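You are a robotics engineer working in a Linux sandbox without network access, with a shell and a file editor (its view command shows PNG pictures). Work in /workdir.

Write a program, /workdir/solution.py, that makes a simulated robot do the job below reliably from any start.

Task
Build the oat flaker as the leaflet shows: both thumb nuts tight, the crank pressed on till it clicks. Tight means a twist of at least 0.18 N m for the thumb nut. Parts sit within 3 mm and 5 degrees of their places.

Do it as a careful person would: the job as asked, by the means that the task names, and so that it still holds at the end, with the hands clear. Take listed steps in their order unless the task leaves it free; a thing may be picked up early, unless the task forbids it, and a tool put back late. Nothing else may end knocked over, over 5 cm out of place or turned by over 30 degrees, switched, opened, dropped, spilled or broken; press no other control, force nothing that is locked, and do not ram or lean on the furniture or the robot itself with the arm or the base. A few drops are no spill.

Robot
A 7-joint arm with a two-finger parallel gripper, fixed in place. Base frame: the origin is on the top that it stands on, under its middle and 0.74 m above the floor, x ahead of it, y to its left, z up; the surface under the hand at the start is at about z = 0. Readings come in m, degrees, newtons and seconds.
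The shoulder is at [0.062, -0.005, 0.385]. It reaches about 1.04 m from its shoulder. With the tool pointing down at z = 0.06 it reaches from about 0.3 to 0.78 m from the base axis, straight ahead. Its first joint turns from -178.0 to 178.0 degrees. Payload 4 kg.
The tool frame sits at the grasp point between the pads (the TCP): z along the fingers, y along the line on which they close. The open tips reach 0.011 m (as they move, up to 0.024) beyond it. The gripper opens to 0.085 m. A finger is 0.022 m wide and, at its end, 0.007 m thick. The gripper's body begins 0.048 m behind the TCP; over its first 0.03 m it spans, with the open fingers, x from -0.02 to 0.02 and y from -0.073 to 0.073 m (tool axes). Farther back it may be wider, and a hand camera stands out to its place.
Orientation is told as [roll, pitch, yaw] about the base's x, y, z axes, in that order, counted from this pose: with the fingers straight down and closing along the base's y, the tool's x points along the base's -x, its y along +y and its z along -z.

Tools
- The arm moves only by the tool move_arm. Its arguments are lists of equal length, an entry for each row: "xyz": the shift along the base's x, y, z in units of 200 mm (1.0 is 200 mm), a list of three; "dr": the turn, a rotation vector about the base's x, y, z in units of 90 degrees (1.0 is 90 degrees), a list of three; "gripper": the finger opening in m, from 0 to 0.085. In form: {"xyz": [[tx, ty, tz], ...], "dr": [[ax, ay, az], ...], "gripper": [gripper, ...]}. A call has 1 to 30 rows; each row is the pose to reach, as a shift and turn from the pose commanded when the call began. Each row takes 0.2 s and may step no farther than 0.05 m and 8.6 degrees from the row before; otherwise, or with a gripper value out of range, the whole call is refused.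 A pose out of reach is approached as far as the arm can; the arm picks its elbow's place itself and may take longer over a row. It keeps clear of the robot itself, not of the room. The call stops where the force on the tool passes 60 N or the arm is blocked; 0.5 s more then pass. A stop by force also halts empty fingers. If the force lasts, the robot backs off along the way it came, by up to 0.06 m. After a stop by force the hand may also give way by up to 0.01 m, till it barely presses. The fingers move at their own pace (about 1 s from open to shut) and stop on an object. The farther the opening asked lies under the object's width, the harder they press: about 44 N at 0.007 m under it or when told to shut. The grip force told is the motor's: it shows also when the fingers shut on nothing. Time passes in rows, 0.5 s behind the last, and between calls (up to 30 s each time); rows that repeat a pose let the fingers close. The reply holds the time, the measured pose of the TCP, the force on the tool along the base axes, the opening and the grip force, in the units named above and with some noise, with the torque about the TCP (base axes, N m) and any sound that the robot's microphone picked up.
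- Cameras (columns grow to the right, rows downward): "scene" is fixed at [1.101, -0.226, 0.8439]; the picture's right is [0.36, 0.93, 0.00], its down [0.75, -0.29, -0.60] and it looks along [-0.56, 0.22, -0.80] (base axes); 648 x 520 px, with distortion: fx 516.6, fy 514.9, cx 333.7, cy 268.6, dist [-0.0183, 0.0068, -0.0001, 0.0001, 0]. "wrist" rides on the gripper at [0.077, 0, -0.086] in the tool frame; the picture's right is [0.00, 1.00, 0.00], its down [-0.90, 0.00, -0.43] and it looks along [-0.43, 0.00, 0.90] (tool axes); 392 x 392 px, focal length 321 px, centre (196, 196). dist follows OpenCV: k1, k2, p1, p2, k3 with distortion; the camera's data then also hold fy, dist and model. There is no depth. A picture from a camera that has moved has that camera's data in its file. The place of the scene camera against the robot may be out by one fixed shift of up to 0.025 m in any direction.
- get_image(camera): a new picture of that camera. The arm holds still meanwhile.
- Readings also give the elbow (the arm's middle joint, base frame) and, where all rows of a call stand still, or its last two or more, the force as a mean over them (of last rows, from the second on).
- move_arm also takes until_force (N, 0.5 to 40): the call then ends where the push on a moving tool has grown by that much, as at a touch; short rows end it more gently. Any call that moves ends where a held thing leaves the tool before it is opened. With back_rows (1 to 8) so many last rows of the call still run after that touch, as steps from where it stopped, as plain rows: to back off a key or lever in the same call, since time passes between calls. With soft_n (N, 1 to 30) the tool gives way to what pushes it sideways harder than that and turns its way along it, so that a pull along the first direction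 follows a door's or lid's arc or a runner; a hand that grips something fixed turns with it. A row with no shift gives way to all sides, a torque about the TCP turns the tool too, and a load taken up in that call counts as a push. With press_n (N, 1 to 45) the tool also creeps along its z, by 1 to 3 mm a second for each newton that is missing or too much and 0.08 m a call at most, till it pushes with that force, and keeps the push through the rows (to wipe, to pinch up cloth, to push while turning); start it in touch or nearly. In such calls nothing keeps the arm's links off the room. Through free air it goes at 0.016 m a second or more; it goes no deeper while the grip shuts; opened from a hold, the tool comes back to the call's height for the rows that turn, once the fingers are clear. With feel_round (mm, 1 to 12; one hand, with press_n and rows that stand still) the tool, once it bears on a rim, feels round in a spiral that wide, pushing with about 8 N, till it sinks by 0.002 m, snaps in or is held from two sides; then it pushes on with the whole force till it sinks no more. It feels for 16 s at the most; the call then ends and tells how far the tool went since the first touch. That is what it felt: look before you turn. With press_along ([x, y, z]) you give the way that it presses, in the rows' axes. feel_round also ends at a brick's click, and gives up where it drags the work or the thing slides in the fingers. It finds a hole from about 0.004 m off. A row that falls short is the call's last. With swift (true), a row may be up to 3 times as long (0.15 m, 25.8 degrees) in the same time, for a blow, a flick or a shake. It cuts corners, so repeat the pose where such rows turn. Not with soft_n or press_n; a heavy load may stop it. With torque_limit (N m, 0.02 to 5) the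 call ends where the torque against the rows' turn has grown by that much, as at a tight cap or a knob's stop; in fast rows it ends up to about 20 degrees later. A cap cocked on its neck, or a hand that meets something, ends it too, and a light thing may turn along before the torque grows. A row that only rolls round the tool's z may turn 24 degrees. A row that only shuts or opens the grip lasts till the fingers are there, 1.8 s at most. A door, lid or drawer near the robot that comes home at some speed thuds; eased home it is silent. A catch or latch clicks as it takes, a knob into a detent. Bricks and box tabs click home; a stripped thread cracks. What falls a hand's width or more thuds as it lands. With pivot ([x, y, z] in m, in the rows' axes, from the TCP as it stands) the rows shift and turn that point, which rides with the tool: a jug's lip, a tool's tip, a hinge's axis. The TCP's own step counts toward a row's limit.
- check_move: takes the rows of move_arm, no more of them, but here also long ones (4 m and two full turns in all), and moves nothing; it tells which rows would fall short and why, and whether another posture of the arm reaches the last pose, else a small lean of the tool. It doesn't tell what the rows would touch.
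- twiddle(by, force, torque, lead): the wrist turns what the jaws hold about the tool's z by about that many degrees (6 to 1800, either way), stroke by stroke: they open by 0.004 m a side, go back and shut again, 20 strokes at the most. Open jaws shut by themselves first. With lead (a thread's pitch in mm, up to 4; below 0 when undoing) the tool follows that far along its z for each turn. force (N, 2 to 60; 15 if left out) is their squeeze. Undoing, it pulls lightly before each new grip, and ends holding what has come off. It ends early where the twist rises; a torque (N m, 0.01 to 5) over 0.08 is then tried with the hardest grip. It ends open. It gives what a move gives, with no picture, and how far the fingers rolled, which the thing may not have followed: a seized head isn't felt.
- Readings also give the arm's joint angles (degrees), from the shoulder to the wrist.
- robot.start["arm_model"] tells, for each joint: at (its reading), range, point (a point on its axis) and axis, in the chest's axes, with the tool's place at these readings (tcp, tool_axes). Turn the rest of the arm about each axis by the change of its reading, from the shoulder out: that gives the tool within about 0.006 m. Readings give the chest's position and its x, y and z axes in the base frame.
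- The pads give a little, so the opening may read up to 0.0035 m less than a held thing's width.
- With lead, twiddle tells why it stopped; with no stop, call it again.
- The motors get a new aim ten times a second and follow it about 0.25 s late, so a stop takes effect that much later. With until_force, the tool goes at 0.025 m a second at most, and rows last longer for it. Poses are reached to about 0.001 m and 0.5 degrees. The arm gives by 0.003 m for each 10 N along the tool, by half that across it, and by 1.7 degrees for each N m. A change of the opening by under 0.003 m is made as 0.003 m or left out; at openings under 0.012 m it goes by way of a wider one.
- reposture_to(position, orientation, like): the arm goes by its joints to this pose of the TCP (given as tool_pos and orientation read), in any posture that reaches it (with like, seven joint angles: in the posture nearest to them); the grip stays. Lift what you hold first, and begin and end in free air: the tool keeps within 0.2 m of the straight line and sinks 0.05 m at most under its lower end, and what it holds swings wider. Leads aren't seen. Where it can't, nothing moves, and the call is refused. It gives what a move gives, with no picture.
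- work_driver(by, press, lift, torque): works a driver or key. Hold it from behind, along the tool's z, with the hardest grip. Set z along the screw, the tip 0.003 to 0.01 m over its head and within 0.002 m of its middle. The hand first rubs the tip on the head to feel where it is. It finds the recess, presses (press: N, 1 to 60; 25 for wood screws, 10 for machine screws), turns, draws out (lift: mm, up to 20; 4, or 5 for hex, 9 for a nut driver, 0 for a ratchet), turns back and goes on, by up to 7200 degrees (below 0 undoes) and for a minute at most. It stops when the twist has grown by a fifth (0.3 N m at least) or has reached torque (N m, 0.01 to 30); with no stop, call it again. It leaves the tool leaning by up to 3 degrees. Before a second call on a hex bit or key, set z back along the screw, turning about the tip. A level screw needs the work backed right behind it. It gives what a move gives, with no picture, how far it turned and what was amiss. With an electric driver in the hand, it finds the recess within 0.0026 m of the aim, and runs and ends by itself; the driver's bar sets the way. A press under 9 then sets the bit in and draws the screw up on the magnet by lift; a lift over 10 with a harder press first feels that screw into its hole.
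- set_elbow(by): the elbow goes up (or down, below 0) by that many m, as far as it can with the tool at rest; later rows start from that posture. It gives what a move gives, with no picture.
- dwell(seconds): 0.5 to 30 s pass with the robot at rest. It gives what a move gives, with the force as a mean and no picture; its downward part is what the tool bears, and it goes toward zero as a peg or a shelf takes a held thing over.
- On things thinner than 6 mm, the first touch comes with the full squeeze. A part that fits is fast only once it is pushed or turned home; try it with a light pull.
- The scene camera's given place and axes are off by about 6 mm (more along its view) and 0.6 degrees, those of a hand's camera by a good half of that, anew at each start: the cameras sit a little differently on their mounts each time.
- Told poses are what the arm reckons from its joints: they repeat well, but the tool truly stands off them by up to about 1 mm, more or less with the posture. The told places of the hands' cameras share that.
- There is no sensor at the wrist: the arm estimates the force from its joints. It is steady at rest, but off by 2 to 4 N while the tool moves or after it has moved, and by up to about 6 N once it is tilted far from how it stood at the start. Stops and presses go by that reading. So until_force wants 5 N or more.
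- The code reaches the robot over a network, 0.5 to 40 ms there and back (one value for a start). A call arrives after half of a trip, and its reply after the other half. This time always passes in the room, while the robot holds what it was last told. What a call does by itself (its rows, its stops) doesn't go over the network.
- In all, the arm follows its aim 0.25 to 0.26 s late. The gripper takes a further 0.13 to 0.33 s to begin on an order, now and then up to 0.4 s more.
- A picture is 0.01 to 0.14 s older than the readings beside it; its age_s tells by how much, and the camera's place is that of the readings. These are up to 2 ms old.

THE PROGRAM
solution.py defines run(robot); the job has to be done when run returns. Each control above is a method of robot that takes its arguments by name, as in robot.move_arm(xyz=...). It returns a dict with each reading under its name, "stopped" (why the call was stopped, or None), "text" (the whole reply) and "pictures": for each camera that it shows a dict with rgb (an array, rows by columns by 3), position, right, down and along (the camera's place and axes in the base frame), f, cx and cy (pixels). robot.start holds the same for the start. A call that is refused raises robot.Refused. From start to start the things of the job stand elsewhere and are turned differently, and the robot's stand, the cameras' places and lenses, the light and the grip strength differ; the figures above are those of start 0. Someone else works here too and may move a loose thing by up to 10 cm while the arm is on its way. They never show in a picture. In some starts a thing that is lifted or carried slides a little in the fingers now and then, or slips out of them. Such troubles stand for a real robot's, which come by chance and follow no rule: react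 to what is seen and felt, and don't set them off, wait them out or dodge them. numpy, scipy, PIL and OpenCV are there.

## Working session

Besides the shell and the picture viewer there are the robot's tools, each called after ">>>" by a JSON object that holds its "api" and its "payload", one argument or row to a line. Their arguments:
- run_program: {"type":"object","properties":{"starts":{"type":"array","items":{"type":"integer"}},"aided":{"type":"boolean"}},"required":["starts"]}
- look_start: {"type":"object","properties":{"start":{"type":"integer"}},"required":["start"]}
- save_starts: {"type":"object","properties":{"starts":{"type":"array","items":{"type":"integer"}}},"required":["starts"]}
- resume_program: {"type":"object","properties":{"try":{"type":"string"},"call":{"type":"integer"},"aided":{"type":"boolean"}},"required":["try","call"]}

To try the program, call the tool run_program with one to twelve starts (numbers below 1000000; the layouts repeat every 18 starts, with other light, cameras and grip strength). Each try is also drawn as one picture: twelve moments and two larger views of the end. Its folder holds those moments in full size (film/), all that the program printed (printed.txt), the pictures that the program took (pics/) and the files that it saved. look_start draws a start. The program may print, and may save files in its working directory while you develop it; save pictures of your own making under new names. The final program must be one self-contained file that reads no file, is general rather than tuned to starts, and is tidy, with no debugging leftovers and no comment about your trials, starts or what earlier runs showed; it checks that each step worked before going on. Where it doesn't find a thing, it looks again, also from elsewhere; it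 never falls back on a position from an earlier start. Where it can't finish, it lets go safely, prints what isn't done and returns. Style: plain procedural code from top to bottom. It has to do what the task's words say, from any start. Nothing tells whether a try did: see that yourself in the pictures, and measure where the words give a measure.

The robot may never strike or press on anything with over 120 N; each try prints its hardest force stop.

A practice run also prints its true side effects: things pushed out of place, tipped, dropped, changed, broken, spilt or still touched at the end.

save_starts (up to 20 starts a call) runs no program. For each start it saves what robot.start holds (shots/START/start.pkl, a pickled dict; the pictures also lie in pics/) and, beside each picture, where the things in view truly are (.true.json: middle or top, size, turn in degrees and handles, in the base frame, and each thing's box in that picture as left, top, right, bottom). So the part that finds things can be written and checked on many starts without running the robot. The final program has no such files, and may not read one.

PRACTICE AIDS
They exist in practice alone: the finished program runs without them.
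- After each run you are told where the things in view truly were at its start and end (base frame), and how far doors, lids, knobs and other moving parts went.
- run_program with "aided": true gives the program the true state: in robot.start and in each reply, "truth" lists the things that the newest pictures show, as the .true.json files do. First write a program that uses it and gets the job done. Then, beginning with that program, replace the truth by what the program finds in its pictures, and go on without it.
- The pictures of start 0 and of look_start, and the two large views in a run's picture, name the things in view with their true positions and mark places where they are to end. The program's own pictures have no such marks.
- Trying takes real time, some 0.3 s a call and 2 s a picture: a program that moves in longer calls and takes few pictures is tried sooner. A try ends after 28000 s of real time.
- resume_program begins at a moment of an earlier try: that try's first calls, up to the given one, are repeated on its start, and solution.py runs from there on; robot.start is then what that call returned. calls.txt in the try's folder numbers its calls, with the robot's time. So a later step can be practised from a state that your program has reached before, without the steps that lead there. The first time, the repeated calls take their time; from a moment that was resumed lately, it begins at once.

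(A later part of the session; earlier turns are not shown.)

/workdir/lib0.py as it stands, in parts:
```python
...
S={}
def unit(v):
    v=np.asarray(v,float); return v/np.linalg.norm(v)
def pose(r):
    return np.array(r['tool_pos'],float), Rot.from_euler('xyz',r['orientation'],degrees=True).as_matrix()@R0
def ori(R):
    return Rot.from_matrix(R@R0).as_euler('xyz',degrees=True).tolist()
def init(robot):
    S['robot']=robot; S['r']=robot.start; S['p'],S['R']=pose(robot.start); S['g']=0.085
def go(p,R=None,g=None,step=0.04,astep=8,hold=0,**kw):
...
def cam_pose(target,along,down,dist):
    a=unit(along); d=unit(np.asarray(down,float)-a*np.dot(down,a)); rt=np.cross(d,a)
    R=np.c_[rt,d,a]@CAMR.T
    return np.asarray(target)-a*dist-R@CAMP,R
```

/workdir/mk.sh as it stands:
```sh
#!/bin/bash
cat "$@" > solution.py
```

View /workdir/tmp/a.png

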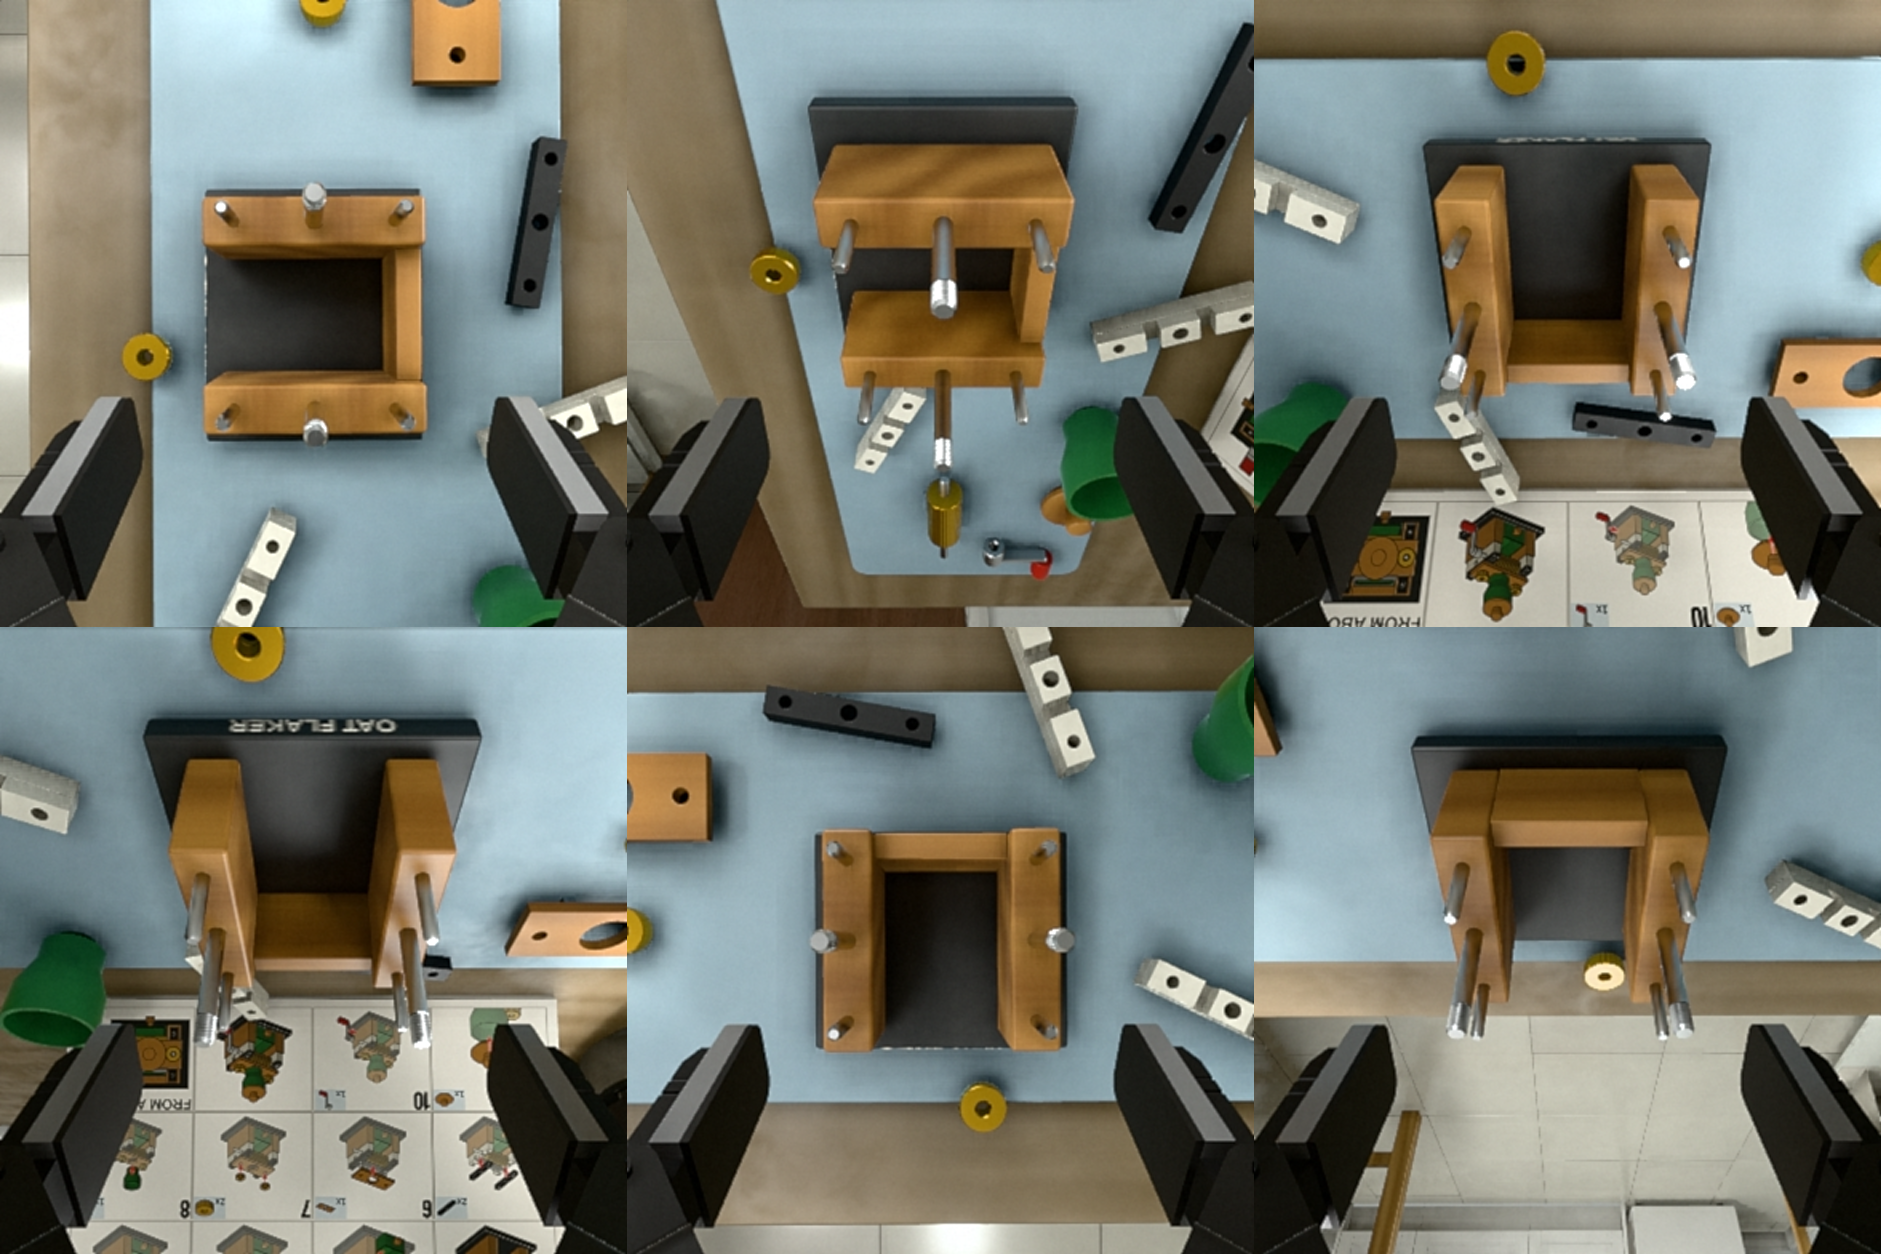

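```bash
cd /workdir
cat > kin.py <<'EOF'
ARM={}
def rotm(axis,ang):
    a=np.asarray(axis,float); K=np.array([[0,-a[2],a[1]],[a[2],0,-a[0]],[-a[1],a[0],0]])
    ang=np.asarray(ang)[...,None,None]
    return np.eye(3)+np.sin(ang)*K+(1-np.cos(ang))*(K@K)
def arm_init(st):
    m=st['arm_model']; c=np.array(st['chest position'])
    ARM.update(at=np.radians(m['at']),lim=np.radians(m['range']),pt=np.array(m['point'])+c,ax=np.array([unit(a) for a in m['axis']]),tcp=np.array(m['tcp'])+c,R=np.array(m['tool_axes']).T)
def fk(q):
    q=np.atleast_2d(q); n=len(q); R=np.tile(np.eye(3),(n,1,1)); t=np.zeros((n,3)); P=[];A=[]
    for j in range(7):
        P.append(R@ARM['pt'][j]+t); A.append(R@ARM['ax'][j])
        R=R@rotm(ARM['ax'][j],q[:,j]-ARM['at'][j]); t=P[-1]-R@ARM['pt'][j]
    return R@ARM['tcp']+t,R@ARM['R'],np.stack(P,1),np.stack(A,1)
def ik(p,R,q0,it=40):
    q=np.array(q0,float); lim=ARM['lim']
    for i in range(it):
        x,Rq,P,A=fk(q)
        e=np.c_[p-x,0.3*Rot.from_matrix(R@Rq.transpose(0,2,1)).as_rotvec()]
        J=np.concatenate([np.cross(A,x[:,None]-P),0.3*A],2).transpose(0,2,1)
        W=np.array([1,1,0.05,1,1,1,1.])
        JW=J*W
        dq=(JW.transpose(0,2,1)@np.linalg.solve(JW@J.transpose(0,2,1)+1e-4*np.eye(6),e[...,None]))[...,0]
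        q=q+dq/np.maximum(1,np.abs(dq).max(1,keepdims=True)/0.4)
        q[:,[4,6]]=(q[:,[4,6]]+np.pi)%(2*np.pi)-np.pi
        q[:,:6]=np.clip(q[:,:6],lim[:6,0]+0.06,lim[:6,1]-0.06)
    ok=(np.linalg.norm(e,axis=1)<0.002)&(np.abs(q[:,6])<np.radians(165))
    return q,ok
def solve(p,R):
    w=p-0.31*R[:,2]; a=np.arctan2(w[1],w[0]-0.06)
    q,ok=ik(p,R,np.array([[a,0.6,0,1.5,0,1.0,k] for k in (-2,0,2)]))
    return q[ok][0] if ok.any() else None
def repost(p,R):
    q=solve(np.asarray(p,float),R)
    if q is None: return None
    r=S['robot'].reposture_to(position=list(map(float,p)),orientation=ori(R),like=np.degrees(q).tolist())
    S['r']=r; S['p'],S['R']=np.array(p,float),R
    print('  rp',np.round(np.degrees(q)),r['joint angles'],r['time_s'],np.round(pose(r)[0]-p,4),r['stopped'])
    return r
EOF
cat > e2.py <<'EOF'
def run(robot):
    init(robot); arm_init(robot.start)
    def view(name,t,az,el,d):
        h=np.array([np.cos(np.radians(az)),np.sin(np.radians(az)),0]); e=np.radians(el)
        al=h*np.sin(e)+[0,0,-np.cos(e)]; dn=h*np.cos(e)+[0,0,np.sin(e)]
        p,R=cam_pose(t,al,dn,d)
        hi=np.array([*p[:2],max(0.24,p[2])])
        if solve(p,R) is None or solve(hi,R) is None: print('skip',name,az,el); return
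        go([*S['p'][:2],max(0.24,S['p'][2])])
        try: repost(hi,R)
        except robot.Refused as e: print('refused',name,az,el,e); return
        r=go(p,R,hold=1)
        im=robot.get_image(camera='wrist')['pictures']['wrist']
        out.append((name,r,im)); print(name,az,el,np.round(pose(r)[0]-p,4),r['joint angles'])
    out=[]
    go([0.4,-0.35,0.3])
    for az,el in ((0,0),(0,50),(90,55),(-90,0),(180,20),(180,55),(-60,50)):
        view('frame',[0.4,-0.325,0.09],az,el,0.21)
    for az,el in ((-100,0),(-100,30),(90,20),(90,55),(180,55)): view('scoop',[0.01,-0.328,0.035],az,el,0.18)
    for az,el in ((-90,0),(90,55),(180,10),(150,50)): view('idle',[0.125,-0.323,0.029],az,el,0.16)
    for az,el in ((-90,0),(90,55)): view('bridge',[0.215,-0.245,0.029],az,el,0.16)
    for az,el in ((-90,0),(90,50)): view('nut',[0.222,-0.319,0.025],az,el,0.15)
    for az,el in ((64,0),(64,55),(-26,0)): view('bearing',[0.558,-0.364,0.03],az,el,0.15)
    for az,el in ((0,0),(60,55),(-10,55)): view('drive',[0.688,-0.323,0.029],az,el,0.17)
    for az,el in ((0,10),(0,62),(50,55)): view('crank',[0.772,-0.25,0.024],az,el,0.15)
    for az,el in ((0,0),(50,58)): view('lid',[0.674,-0.209,0.03],az,el,0.15)
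    for az,el in ((0,0),(70,55)): view('hopper',[0.564,-0.215,0.06],az,el,0.17)
    for az,el in ((-90,0),(140,10),(120,45)): view('keeper',[0.071,-0.232,0.025],az,el,0.16)
    go([*S['p'][:2],0.3])
    pickle.dump(out,open('views.pkl','wb'))
EOF
./mk.sh lib0.py kin.py e2.py; python3 -c "
exec(open('solution.py').read())
st=pickle.load(open('shots/15/start.pkl','rb')); arm_init(st)
v=pickle.load(open('runs/004_start15/views.pkl','rb'))
for n,r,im in v[::4]:
    x,R,P,A=fk(np.radians(r['joint angles'])); p,Rr=pose(r); print(np.round(x[0]-p,4),np.round(Rot.from_matrix(R[0]@Rr.T).as_rotvec(degrees=True),2))
x,R,P,A=fk(np.zeros(7)); print(np.round(P,4),np.round(A,3),x,R.round(3))
"
```

```text
[ 0.0002 -0.0001 -0.0001] [-0.08  0.05  0.06]
[-0.0004 -0.     -0.    ] [ 0.01  0.05 -0.03]
[ 0.0007  0.0004 -0.0001] [ 0.08 -0.04  0.02]
[-0.0004 -0.0004  0.0001] [-0.02  0.01 -0.03]
[ 0.0001 -0.0005  0.0001] [-0.02  0.01 -0.02]
[ 0.0006  0.0008 -0.0004] [ 0.07 -0.06  0.13]
[ 0.      0.0003 -0.0003] [ 0.08  0.01 -0.  ]
[-0.0003 -0.0001 -0.0004] [ 0.08  0.03 -0.04]
[[[ 6.0000e-02  0.0000e+00  2.5640e-01]
  [ 6.0000e-02 -5.4000e-03  3.8470e-01]
  [ 6.0000e-02 -1.1700e-02  5.9510e-01]
  [ 6.0000e-02 -5.4000e-03  8.0540e-01]
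  [ 5.9900e-02  1.0000e-03  1.0139e+00]
  [ 6.0000e-02  1.1000e-03  1.1198e+00]
  [ 6.0000e-02  1.3000e-03  1.2872e+00]]] [[[ 0.  0.  1.]
  [-0.  1.  0.]
  [-0.  0. -1.]
  [-0.  1.  0.]
  [-0.  0. -1.]
  [ 0.  1.  0.]
  [-0.  0. -1.]]] [[6.00968166e-02 1.32737852e-03 1.42927529e+00]] [[[-1.  0.  0.]
  [-0. -1. -0.]
  [ 0. -0.  1.]]]
```

>>> {"api": "run_program", "payload": {
  "starts": [15]
}}

```text
start 15: the program ran to its end; ended at 219 s after 110 calls; force stops 0; side effects: none; picture: runs/005_start15/film.png
truly, at the start (base frame, m): flaker frame middle [0.4, -0.325, 0.076], turned 0.0 degrees; flake scoop middle [0.01, -0.328, 0.032], turned 0.0 degrees; bearing bar middle [0.46, -0.184, 0.025], turned -160.0 degrees; keeper bar middle [0.071, -0.232, 0.02], turned -82.0 degrees; bearing bar middle [0.558, -0.364, 0.025], turned 64.0 degrees; keeper bar middle [0.349, -0.198, 0.02], turned 80.0 degrees; drive roller middle [0.688, -0.323, 0.029], turned -90.0 degrees; idle roller middle [0.125, -0.323, 0.029], turned -90.0 degrees; bridge plate middle [0.215, -0.245, 0.026], turned 0.0 degrees; hopper middle [0.564, -0.215, 0.047], turned -111.0 degrees; hopper lid middle [0.674, -0.209, 0.03], turned -14.0 degrees; thumb nut middle [0.222, -0.319, 0.021], turned 98.0 degrees; thumb nut middle [0.423, -0.419, 0.021], turned -42.0 degrees; crank handle middle [0.772, -0.25, 0.024], turned 90.0 degrees; flaker board middle [0.4, -0.3, 0.011], turned 0.0 degrees; flaker leaflet middle [0.4, -0.02, 0.133], turned 0.0 degrees
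truly, at the end (base frame, m): flaker frame middle [0.4, -0.325, 0.076], turned 0.0 degrees; flake scoop middle [0.01, -0.328, 0.032], turned 0.0 degrees; bearing bar middle [0.46, -0.184, 0.025], turned -160.0 degrees; keeper bar middle [0.071, -0.232, 0.02], turned -82.0 degrees; bearing bar middle [0.558, -0.364, 0.025], turned 64.0 degrees; keeper bar middle [0.349, -0.198, 0.02], turned 80.0 degrees; drive roller middle [0.688, -0.323, 0.029], turned -90.0 degrees; idle roller middle [0.125, -0.323, 0.029], turned -90.0 degrees; bridge plate middle [0.215, -0.245, 0.026], turned 0.0 degrees; hopper middle [0.564, -0.215, 0.047], turned -111.0 degrees; hopper lid middle [0.674, -0.209, 0.03], turned -14.0 degrees; thumb nut middle [0.222, -0.319, 0.021], turned 98.0 degrees; thumb nut middle [0.423, -0.419, 0.021], turned -42.0 degrees; crank handle middle [0.772, -0.25, 0.024], turned 90.0 degrees; flaker board middle [0.4, -0.3, 0.011], turned 0.0 degrees; flaker leaflet middle [0.4, -0.02, 0.133], turned 0.0 degrees
ne
nut -90 0 [-0.0002  0.0004 -0.0005] [-78.9, 57.9, -11.7, 92.5, 1.8, 54.5, 159.1]
  rp [-72.  36.  -3.  95.  -7.  72. -17.] [-71.3, 35.7, -0.8, 95.0, -8.0, 72.5, -15.5] 145.6 [-0.0001 -0.0002 -0.0006] None
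nut 90 50 [-0.0002 -0.0002  0.0002] [-71.5, 53.4, -1.4, 99.0, -8.7, 50.9, -12.7]
  rp [ -20.   51.    1.   64.   27.   70. -106.] [-19.1, 50.6, 3.5, 64.5, 24.4, 69.0, -104.1] 155.0 [ 0.0006 -0.0001 -0.0004] None
bearing 64 0 [ 0.0001 -0.0002 -0.0001] [-18.5, 64.8, 4.8, 68.5, 27.0, 52.6, -113.0]
  rp [-51.  60.  -2.  46. -25.  87. -62.] [-51.3, 60.3, -3.0, 45.2, -23.9, 87.6, -62.5] 161.6 [ 0.0005 -0.0005  0.0007] None
bearing 64 55 [ 0.0001 -0.0001 -0.0002] [-51.4, 72.0, -2.8, 50.2, -25.2, 72.4, -55.1]
skip bearing -26 0
skip drive 0 0
  rp [-42.  75.  -2.  12. -27.  98. -81.] [-42.1, 75.7, -1.5, 10.7, -27.7, 99.1, -81.5] 167.1 [-0.0001  0.0003  0.    ] None
drive 60 55 [ 0.0001 -0.0001 -0.0003] [-42.2, 83.0, -1.6, 21.6, -27.5, 83.2, -72.8]
  rp [ -33.   42.   -0.   84.  -24.   28. -138.] [-33.4, 42.2, -0.5, 84.3, -23.4, 28.2, -138.6] 174.4 [ 0.0001 -0.      0.0002] None
drive -10 55 [-0.     -0.0006  0.0004] [-38.4, 57.5, -8.9, 87.2, -27.9, 10.0, -128.2]
skip crank 0 10
  rp [ -27.   47.   -1.   78.  -35.   26. -126.] [-26.1, 47.4, 0.3, 77.5, -36.4, 26.5, -125.0] 178.8 [-0.     -0.0002  0.0003] None
crank 0 62 [-0.0001 -0.0005  0.0006] [-34.2, 65.1, -14.7, 78.6, -41.1, 7.3, -108.8]
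  rp [-32.  72.  -2.  20. -28.  85. -97.] [-32.2, 71.1, -2.2, 21.0, -26.8, 83.8, -96.5] 185.9 [-0.     -0.0001  0.0002] None
crank 50 55 [-0.0002 -0.0005 -0.0004] [-32.5, 81.9, -3.0, 27.2, -27.9, 69.2, -88.1]
skip lid 0 0
  rp [-36.  51.  -2.  66. -34.  64. -79.] [-35.9, 51.2, -1.6, 66.6, -35.0, 63.6, -78.9] 192.0 [-0.0002 -0.0004  0.0005] None
lid 50 58 [-0.0003 -0.     -0.0003] [-37.1, 65.6, -4.0, 69.0, -38.8, 49.8, -67.7]
  rp [ -18.   68.    2.   26.    7.  110. -161.] [-16.9, 67.9, 5.6, 26.2, 3.3, 110.1, -159.5] 200.1 [-0.0001 -0.0003  0.0003] None
hopper 0 0 [-0.0006  0.     -0.0007] [-17.1, 74.5, 3.9, 34.0, 4.0, 96.1, -161.6]
  rp [-43.  48.  -2.  71. -27.  73. -59.] [-42.2, 48.4, -1.9, 71.2, -26.9, 73.7, -58.7] 208.8 [ 0.0004 -0.0005  0.0002] None
hopper 70 55 [-0.0001  0.0001  0.0001] [-42.5, 58.4, -2.5, 75.0, -28.9, 61.3, -51.6]
skip keeper -90 0
skip keeper 140 10
  rp [-81.  20.  -3. 122.   8.  57.  12.] [-78.7, 20.1, -0.3, 122.0, 7.5, 56.5, 13.2] 215.8 [-0.0001  0.0002 -0.0004] None
keeper 120 45 [0.0003 0.0002 0.0003] [-77.4, 44.3, 1.4, 127.6, 11.6, 26.9, 7.2]
```

```bash
cd /workdir
python3 -c "
import pickle,cv2,numpy as np
v=pickle.load(open('runs/005_start15/views.pkl','rb'))
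print([(i,x[0]) for i,x in enumerate(v)])
ims=[]
for i,x in enumerate(v):
    im=cv2.resize(x[2]['rgb'][76:316,76:316,::-1],None,fx=2,fy=2,interpolation=cv2.INTER_CUBIC); cv2.putText(im,str(i),(5,20),0,0.7,(0,0,255),2); ims.append(im)
ims=ims[7:]
while len(ims)%4: ims.append(ims[0]*0)
rows=[np.hstack(ims[i:i+4]) for i in range(0,len(ims),4)]
cv2.imwrite('tmp/a.png',np.vstack(rows[:3])); cv2.imwrite('tmp/b.png',np.vstack(rows[3:]))
"
```

```text
[(0, 'frame'), (1, 'frame'), (2, 'frame'), (3, 'frame'), (4, 'frame'), (5, 'frame'), (6, 'frame'), (7, 'scoop'), (8, 'scoop'), (9, 'scoop'), (10, 'idle'), (11, 'idle'), (12, 'idle'), (13, 'bridge'), (14, 'bridge'), (15, 'nut'), (16, 'nut'), (17, 'bearing'), (18, 'bearing'), (19, 'drive'), (20, 'drive'), (21, 'crank'), (22, 'crank'), (23, 'lid'), (24, 'hopper'), (25, 'hopper'), (26, 'keeper')]
```

View /workdir/tmp/a.png

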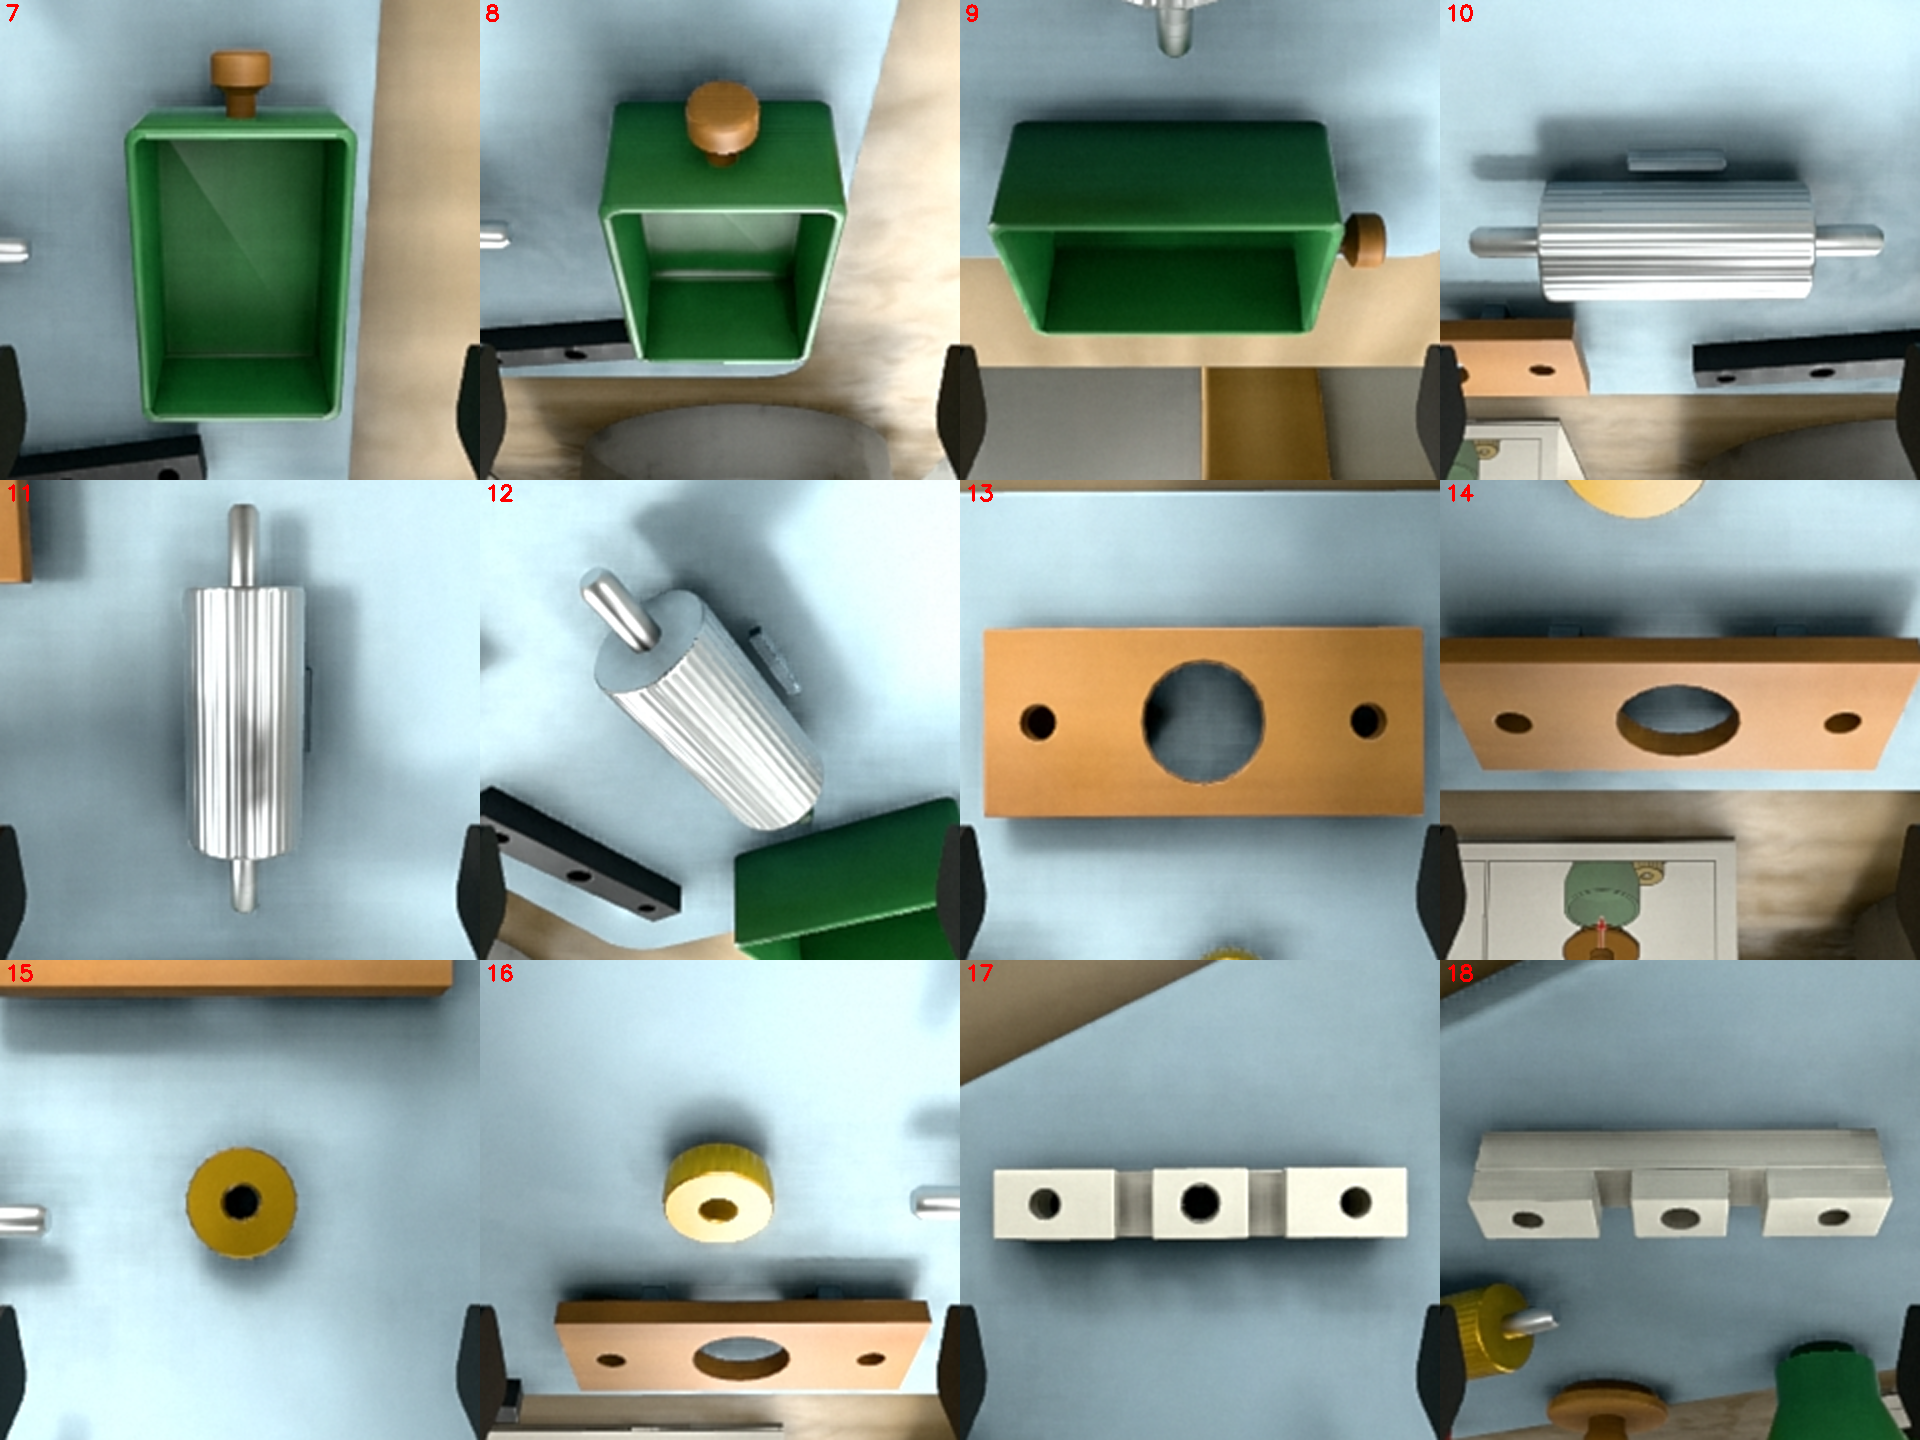

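View /workdir/tmp/b.png

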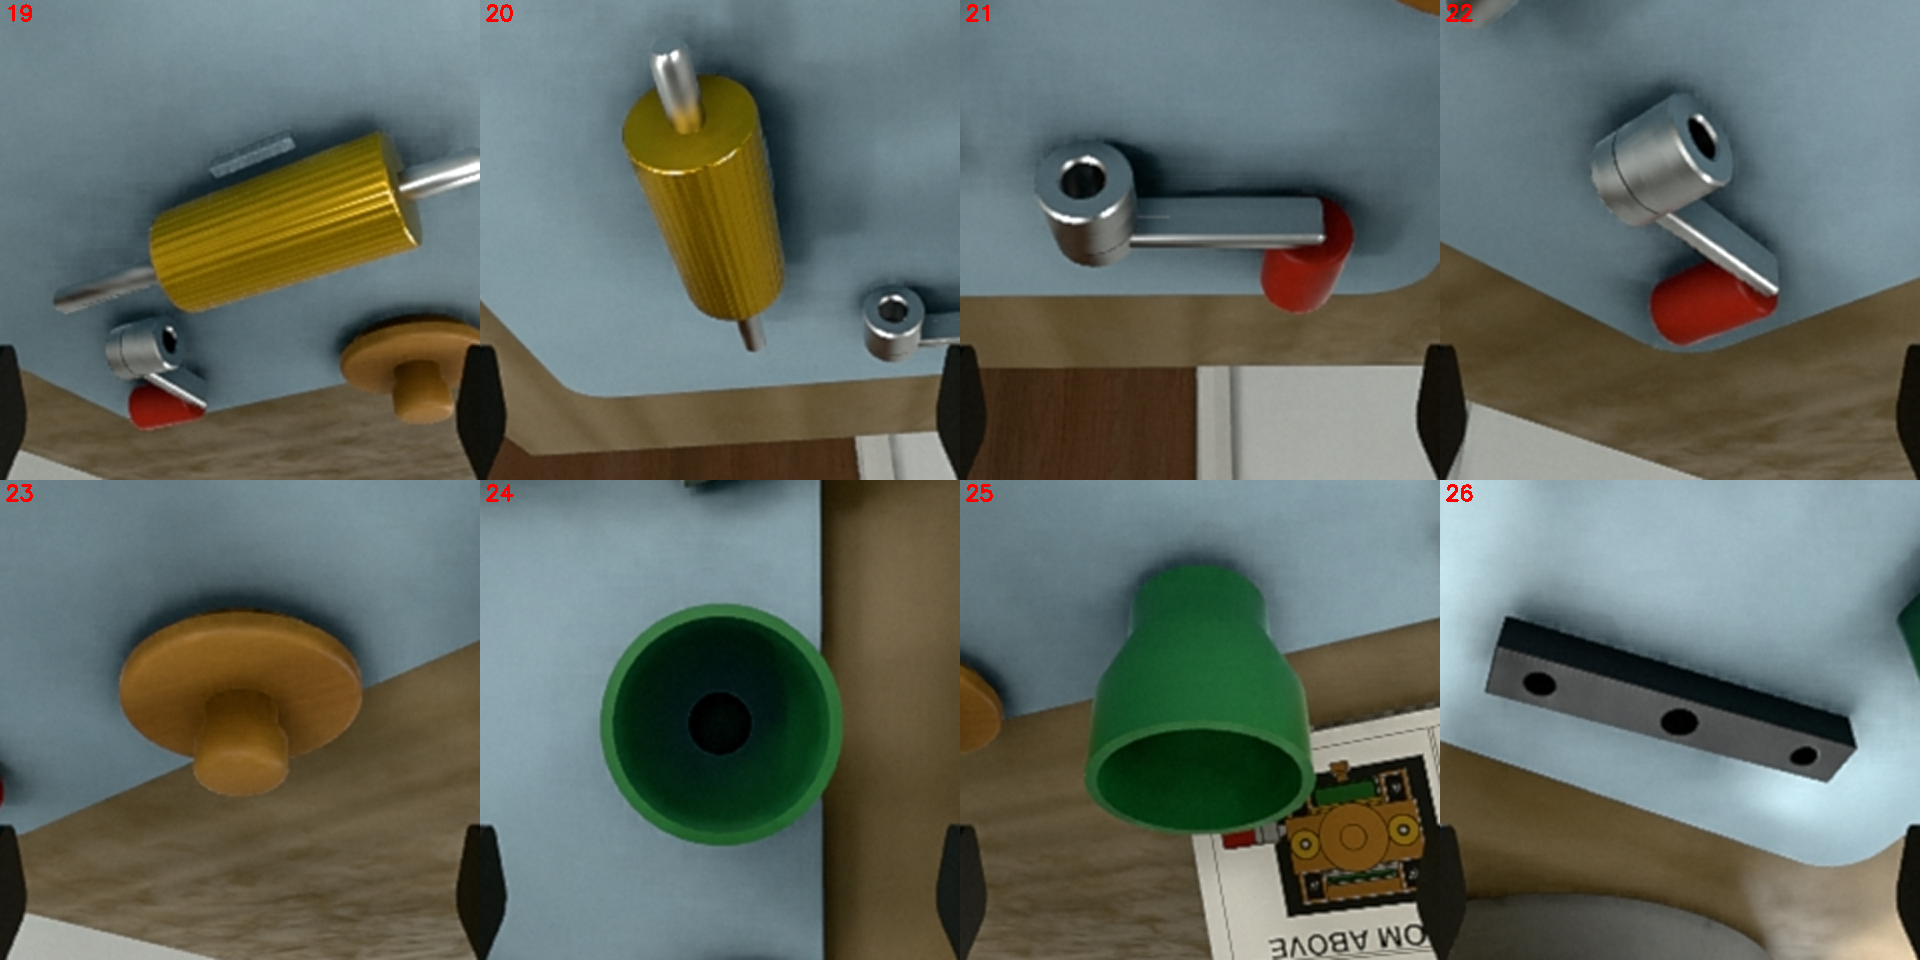

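```bash
cd /workdir
cat > e3.py <<'EOF'
def run(robot):
    init(robot); arm_init(robot.start)
    out=[]
    sc=robot.start['pictures']['scene']
    c=sc['position']+sc['along']*0.40
    print(c)
    z=sc['down']; 
    for k,(x,gs) in enumerate(((-sc['along'],(0.085,0.05,0.025,0.0)),(sc['right'],(0.085,0.02)),(-sc['right'],(0.085,)))):
        zz=unit([0.25*z[0],0.25*z[1],-1]) if False else z
        x=unit(x-zz*(x@zz)); R=np.c_[x,np.cross(zz,x),zz]
        p=c+z*0.09
        try:
            r=repost(p,R)
            if r is None: r=robot.reposture_to(position=p.tolist(),orientation=ori(R)); S['p'],S['R']=p,R
        except robot.Refused as e: print(e); continue
        for g in gs:
            r=go(p,R,g=g,hold=6); print(r['width'],r['gripper_force'],r['time_s'])
            out.append((g,r,robot.get_image(camera='scene')['pictures']['scene'],robot.get_image(camera='wrist')['pictures']['wrist']))
    pickle.dump(out,open('views.pkl','wb'))
EOF
./mk.sh lib0.py kin.py e3.py; python3 -c "
import pickle
for i in (0,4,5,6,14):
    sc=pickle.load(open(f'shots/{i}/start.pkl','rb'))['pictures']['scene']; print(i,sc['position']+sc['along']*0.4+sc['down']*0.09,sc['down'])
"
```

```text
0 [ 0.945707 -0.165895  0.469228] [ 0.7483 -0.2895 -0.5968]
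4 [ 0.523846 -0.406837  0.422744] [-0.0586 -0.7153 -0.6964]
5 [0.716247 0.776896 0.379454] [ 0.3063  0.5844 -0.7514]
6 [ 0.812107 -0.521589  0.495845] [ 0.7383 -0.3241 -0.5915]
14 [0.912588 0.157847 0.520919] [ 0.8532  0.1383 -0.5029]
```

>>> {"api": "run_program", "payload": {
  "starts": [7]
}}

```text
start 7: the program ran to its end; ended at 43 s after 24 calls; force stops 0; side effects: none; picture: runs/006_start7/film.png
truly, at the start (base frame, m): flaker frame middle [0.48, 0.313, 0.076], turned -29.0 degrees; flake scoop middle [0.428, -0.04, 0.032], turned 90.0 degrees; bearing bar middle [0.304, 0.296, 0.025], turned -134.0 degrees; keeper bar middle [0.506, 0.13, 0.02], turned -20.0 degrees; bearing bar middle [0.285, 0.454, 0.025], turned -86.0 degrees; keeper bar middle [0.455, 0.527, 0.02], turned 90.0 degrees; drive roller middle [0.423, 0.638, 0.029], turned 0.0 degrees; idle roller middle [0.423, 0.075, 0.029], turned 0.0 degrees; bridge plate middle [0.345, 0.165, 0.026], turned 90.0 degrees; hopper middle [0.281, 0.561, 0.047], turned -69.0 degrees; hopper lid middle [0.514, 0.675, 0.03], turned 150.0 degrees; thumb nut middle [0.534, -0.02, 0.013], turned -86.0 degrees; thumb nut middle [0.336, 0.64, 0.021], turned 85.0 degrees; crank handle middle [0.35, 0.721, 0.024], turned 180.0 degrees; flaker leaflet middle [0.119, 0.375, 0.133], turned 90.0 degrees; flaker board middle [0.4, 0.35, 0.011], turned 90.0 degrees
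truly, at the end (base frame, m): flaker frame middle [0.48, 0.313, 0.076], turned -29.0 degrees; flake scoop middle [0.428, -0.04, 0.032], turned 90.0 degrees; bearing bar middle [0.304, 0.296, 0.025], turned -134.0 degrees; keeper bar middle [0.506, 0.13, 0.02], turned -20.0 degrees; keeper bar middle [0.455, 0.527, 0.02], turned 90.0 degrees; drive roller middle [0.423, 0.638, 0.029], turned 0.0 degrees; idle roller middle [0.423, 0.075, 0.029], turned 0.0 degrees; bridge plate middle [0.345, 0.165, 0.026], turned 90.0 degrees; hopper lid middle [0.514, 0.675, 0.03], turned 150.0 degrees; thumb nut middle [0.534, -0.02, 0.013], turned -86.0 degrees; thumb nut middle [0.336, 0.64, 0.021], turned 85.0 degrees; crank handle middle [0.35, 0.721, 0.024], turned 180.0 degrees
[ 0.7327  -0.00508  0.4121 ]
  rp [  9.  45.   0.  62.  35.  58. -73.] [9.8, 44.5, 2.6, 62.8, 33.1, 56.6, -71.6] 9.7 [0.     0.0002 0.0005] None
0.0853 0.0 11.6
0.0503 0.0 14.4
0.0252 0.0 16.8
0.0 29.8 19.2
  rp [ 8. 45. -2. 62. 37. 58. 17.] [7.8, 44.8, -1.9, 62.3, 37.0, 58.2, 16.1] 24.4 [-0.0004 -0.0002  0.0001] None
0.0853 0.2 27.5
0.0201 0.0 30.7
  rp [  10.   45.    3.   62.   33.   57. -162.] [11.5, 44.7, 6.2, 62.4, 29.8, 56.3, -159.9] 40.4 [-0.0002  0.      0.0001] None
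0.0853 0.0 43.3
```

>>> {"api": "save_starts", "payload": {
  "starts": [18,19,20,21,22,23,24,25,26,27,28,29,30,31,32,33,34,35]
}}

```text
shots/18: start.pkl, pics/000_scene.true.json, pics/000_wrist.true.json
shots/19: start.pkl, pics/000_scene.true.json, pics/000_wrist.true.json
shots/20: start.pkl, pics/000_scene.true.json, pics/000_wrist.true.json
shots/21: start.pkl, pics/000_scene.true.json, pics/000_wrist.true.json
shots/22: start.pkl, pics/000_scene.true.json, pics/000_wrist.true.json
shots/23: start.pkl, pics/000_scene.true.json, pics/000_wrist.true.json
shots/24: start.pkl, pics/000_scene.true.json, pics/000_wrist.true.json
shots/25: start.pkl, pics/000_scene.true.json, pics/000_wrist.true.json
shots/26: start.pkl, pics/000_scene.true.json, pics/000_wrist.true.json
shots/27: start.pkl, pics/000_scene.true.json, pics/000_wrist.true.json
shots/28: start.pkl, pics/000_scene.true.json, pics/000_wrist.true.json
shots/29: start.pkl, pics/000_scene.true.json, pics/000_wrist.true.json
shots/30: start.pkl, pics/000_scene.true.json, pics/000_wrist.true.json
shots/31: start.pkl, pics/000_scene.true.json, pics/000_wrist.true.json
shots/32: start.pkl, pics/000_scene.true.json, pics/000_wrist.true.json
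shots/33: start.pkl, pics/000_scene.true.json, pics/000_wrist.true.json
shots/34: start.pkl, pics/000_scene.true.json, pics/000_wrist.true.json
shots/35: start.pkl, pics/000_scene.true.json, pics/000_wrist.true.json
```

```bash
cd /workdir; python3 -c "
import json,pickle,numpy as np
for i in range(18):
    a=json.load(open(f'shots/{i}/pics/000_scene.true.json'))['things'];b=json.load(open(f'shots/{i+18}/pics/000_scene.true.json'))['things']
    d=[np.abs(np.array(x['centre'])-y['centre']).max() for x,y in zip(a[:14],b[:14])]
    s=pickle.load(open(f'shots/{i+18}/start.pkl','rb'))
    print(i,round(max(d),3),s['tool_pos'],s['pictures']['scene']['position'],s['pictures']['wrist']['f'],s['chest position'])
exec(open('lib0.py').read())
v=pickle.load(open('runs/006_start7/views.pkl','rb'))
def proj(im,P):
    q=(P-im['position'])@np.c_[im['right'],im['down'],im['along']]
    return q[:,:2]/q[:,2:]*im['f']+[im['cx'],im['cy']]
ims=[]
for g,r,sc,w in [v[i] for i in (0,2,3,4,5,6)]:
    p,R=pose(r); im=np.clip((sc['rgb'][:,:,::-1]/255.)**0.55*255,0,255).astype(np.uint8).copy()
    k=1.25; im=cv2.resize(im,None,fx=k,fy=k,interpolation=cv2.INTER_CUBIC)
    a=0 if abs(R[:,0]@sc['right'])>0.7 else 1
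    for u in np.arange(-0.1,0.101,0.02):
        for z in np.arange(-0.24,0.021,0.02):
            x=np.zeros(3); x[a]=u; x[2]=z
            c=proj(sc,(p+R@x)[None])[0]*k
            cv2.circle(im,tuple(int(t) for t in c),2,(0,0,255) if abs(u)<1e-6 or abs(z)<1e-6 else (0,255,0),-1)
    ims.append(im[:600,130:740])
cv2.imwrite('tmp/a.png',np.vstack([np.hstack(ims[:3]),np.hstack(ims[3:])]))
"
```

```text
0 0.0 [0.558, 0.0327, 0.3335] [ 1.219  -0.1629  0.7445] 321.2 [-0.0002, 0.0, 0.3848]
1 0.0 [0.5374, 0.0797, 0.2968] [ 0.3579 -0.4583  0.8921] 321.2 [0.0, 0.0002, 0.3848]
2 0.0 [0.4929, -0.2296, 0.305] [0.3833 0.6581 0.6776] 321.2 [-0.0001, -0.0, 0.3847]
3 0.0 [0.4989, 0.2974, 0.3089] [ 1.2217 -0.4166  0.8015] 321.2 [0.0001, 0.0, 0.3849]
4 0.0 [0.4044, -0.2342, 0.2936] [1.593  0.3098 0.8385] 321.2 [0.0001, -0.0002, 0.3847]
5 0.001 [0.4018, 0.1363, 0.3065] [0.684  1.0449 0.7096] 321.2 [-0.0, 0.0002, 0.3848]
6 0.0 [0.5163, -0.1578, 0.2857] [-0.0948 -0.7544  0.785 ] 321.2 [0.0001, 0.0, 0.3846]
7 0.0 [0.0145, 0.4597, 0.2887] [ 0.8011 -0.2886  0.6222] 321.2 [-0.0002, 0.0001, 0.3849]
8 0.0 [0.2928, 0.3542, 0.3752] [ 0.3342 -0.7627  1.0668] 321.2 [0.0001, -0.0002, 0.3848]
9 0.0 [0.236, 0.3943, 0.3734] [1.0242 0.1448 0.8477] 321.2 [0.0001, -0.0, 0.3849]
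10 0.0 [0.522, -0.1498, 0.3637] [ 1.2217 -0.0777  0.7772] 321.2 [0.0001, -0.0001, 0.3848]
11 0.001 [0.5034, 0.1848, 0.3204] [ 1.1386 -0.1925  0.8468] 321.2 [0.0, -0.0, 0.3846]
12 0.0 [0.457, 0.2946, 0.381] [ 1.1037 -0.2454  0.9382] 321.2 [-0.0001, 0.0001, 0.385]
13 0.001 [0.4825, 0.2237, 0.3644] [ 1.3075 -0.2157  0.6126] 321.2 [-0.0, -0.0001, 0.3847]
14 0.0 [0.3934, 0.3748, 0.3392] [1.5387 0.1894 0.8661] 321.2 [-0.0001, -0.0, 0.3849]
15 0.0 [0.0849, -0.4514, 0.3027] [ 1.0279 -0.9023  1.0812] 321.2 [0.0, -0.0001, 0.3849]
16 0.0 [0.0489, 0.474, 0.3361] [0.8225 0.776  0.9035] 321.2 [0.0001, -0.0001, 0.3848]
17 0.001 [0.4892, 0.092, 0.3835] [ 1.28   -0.0344  0.7333] 321.2 [0.0001, -0.0, 0.3848]
```

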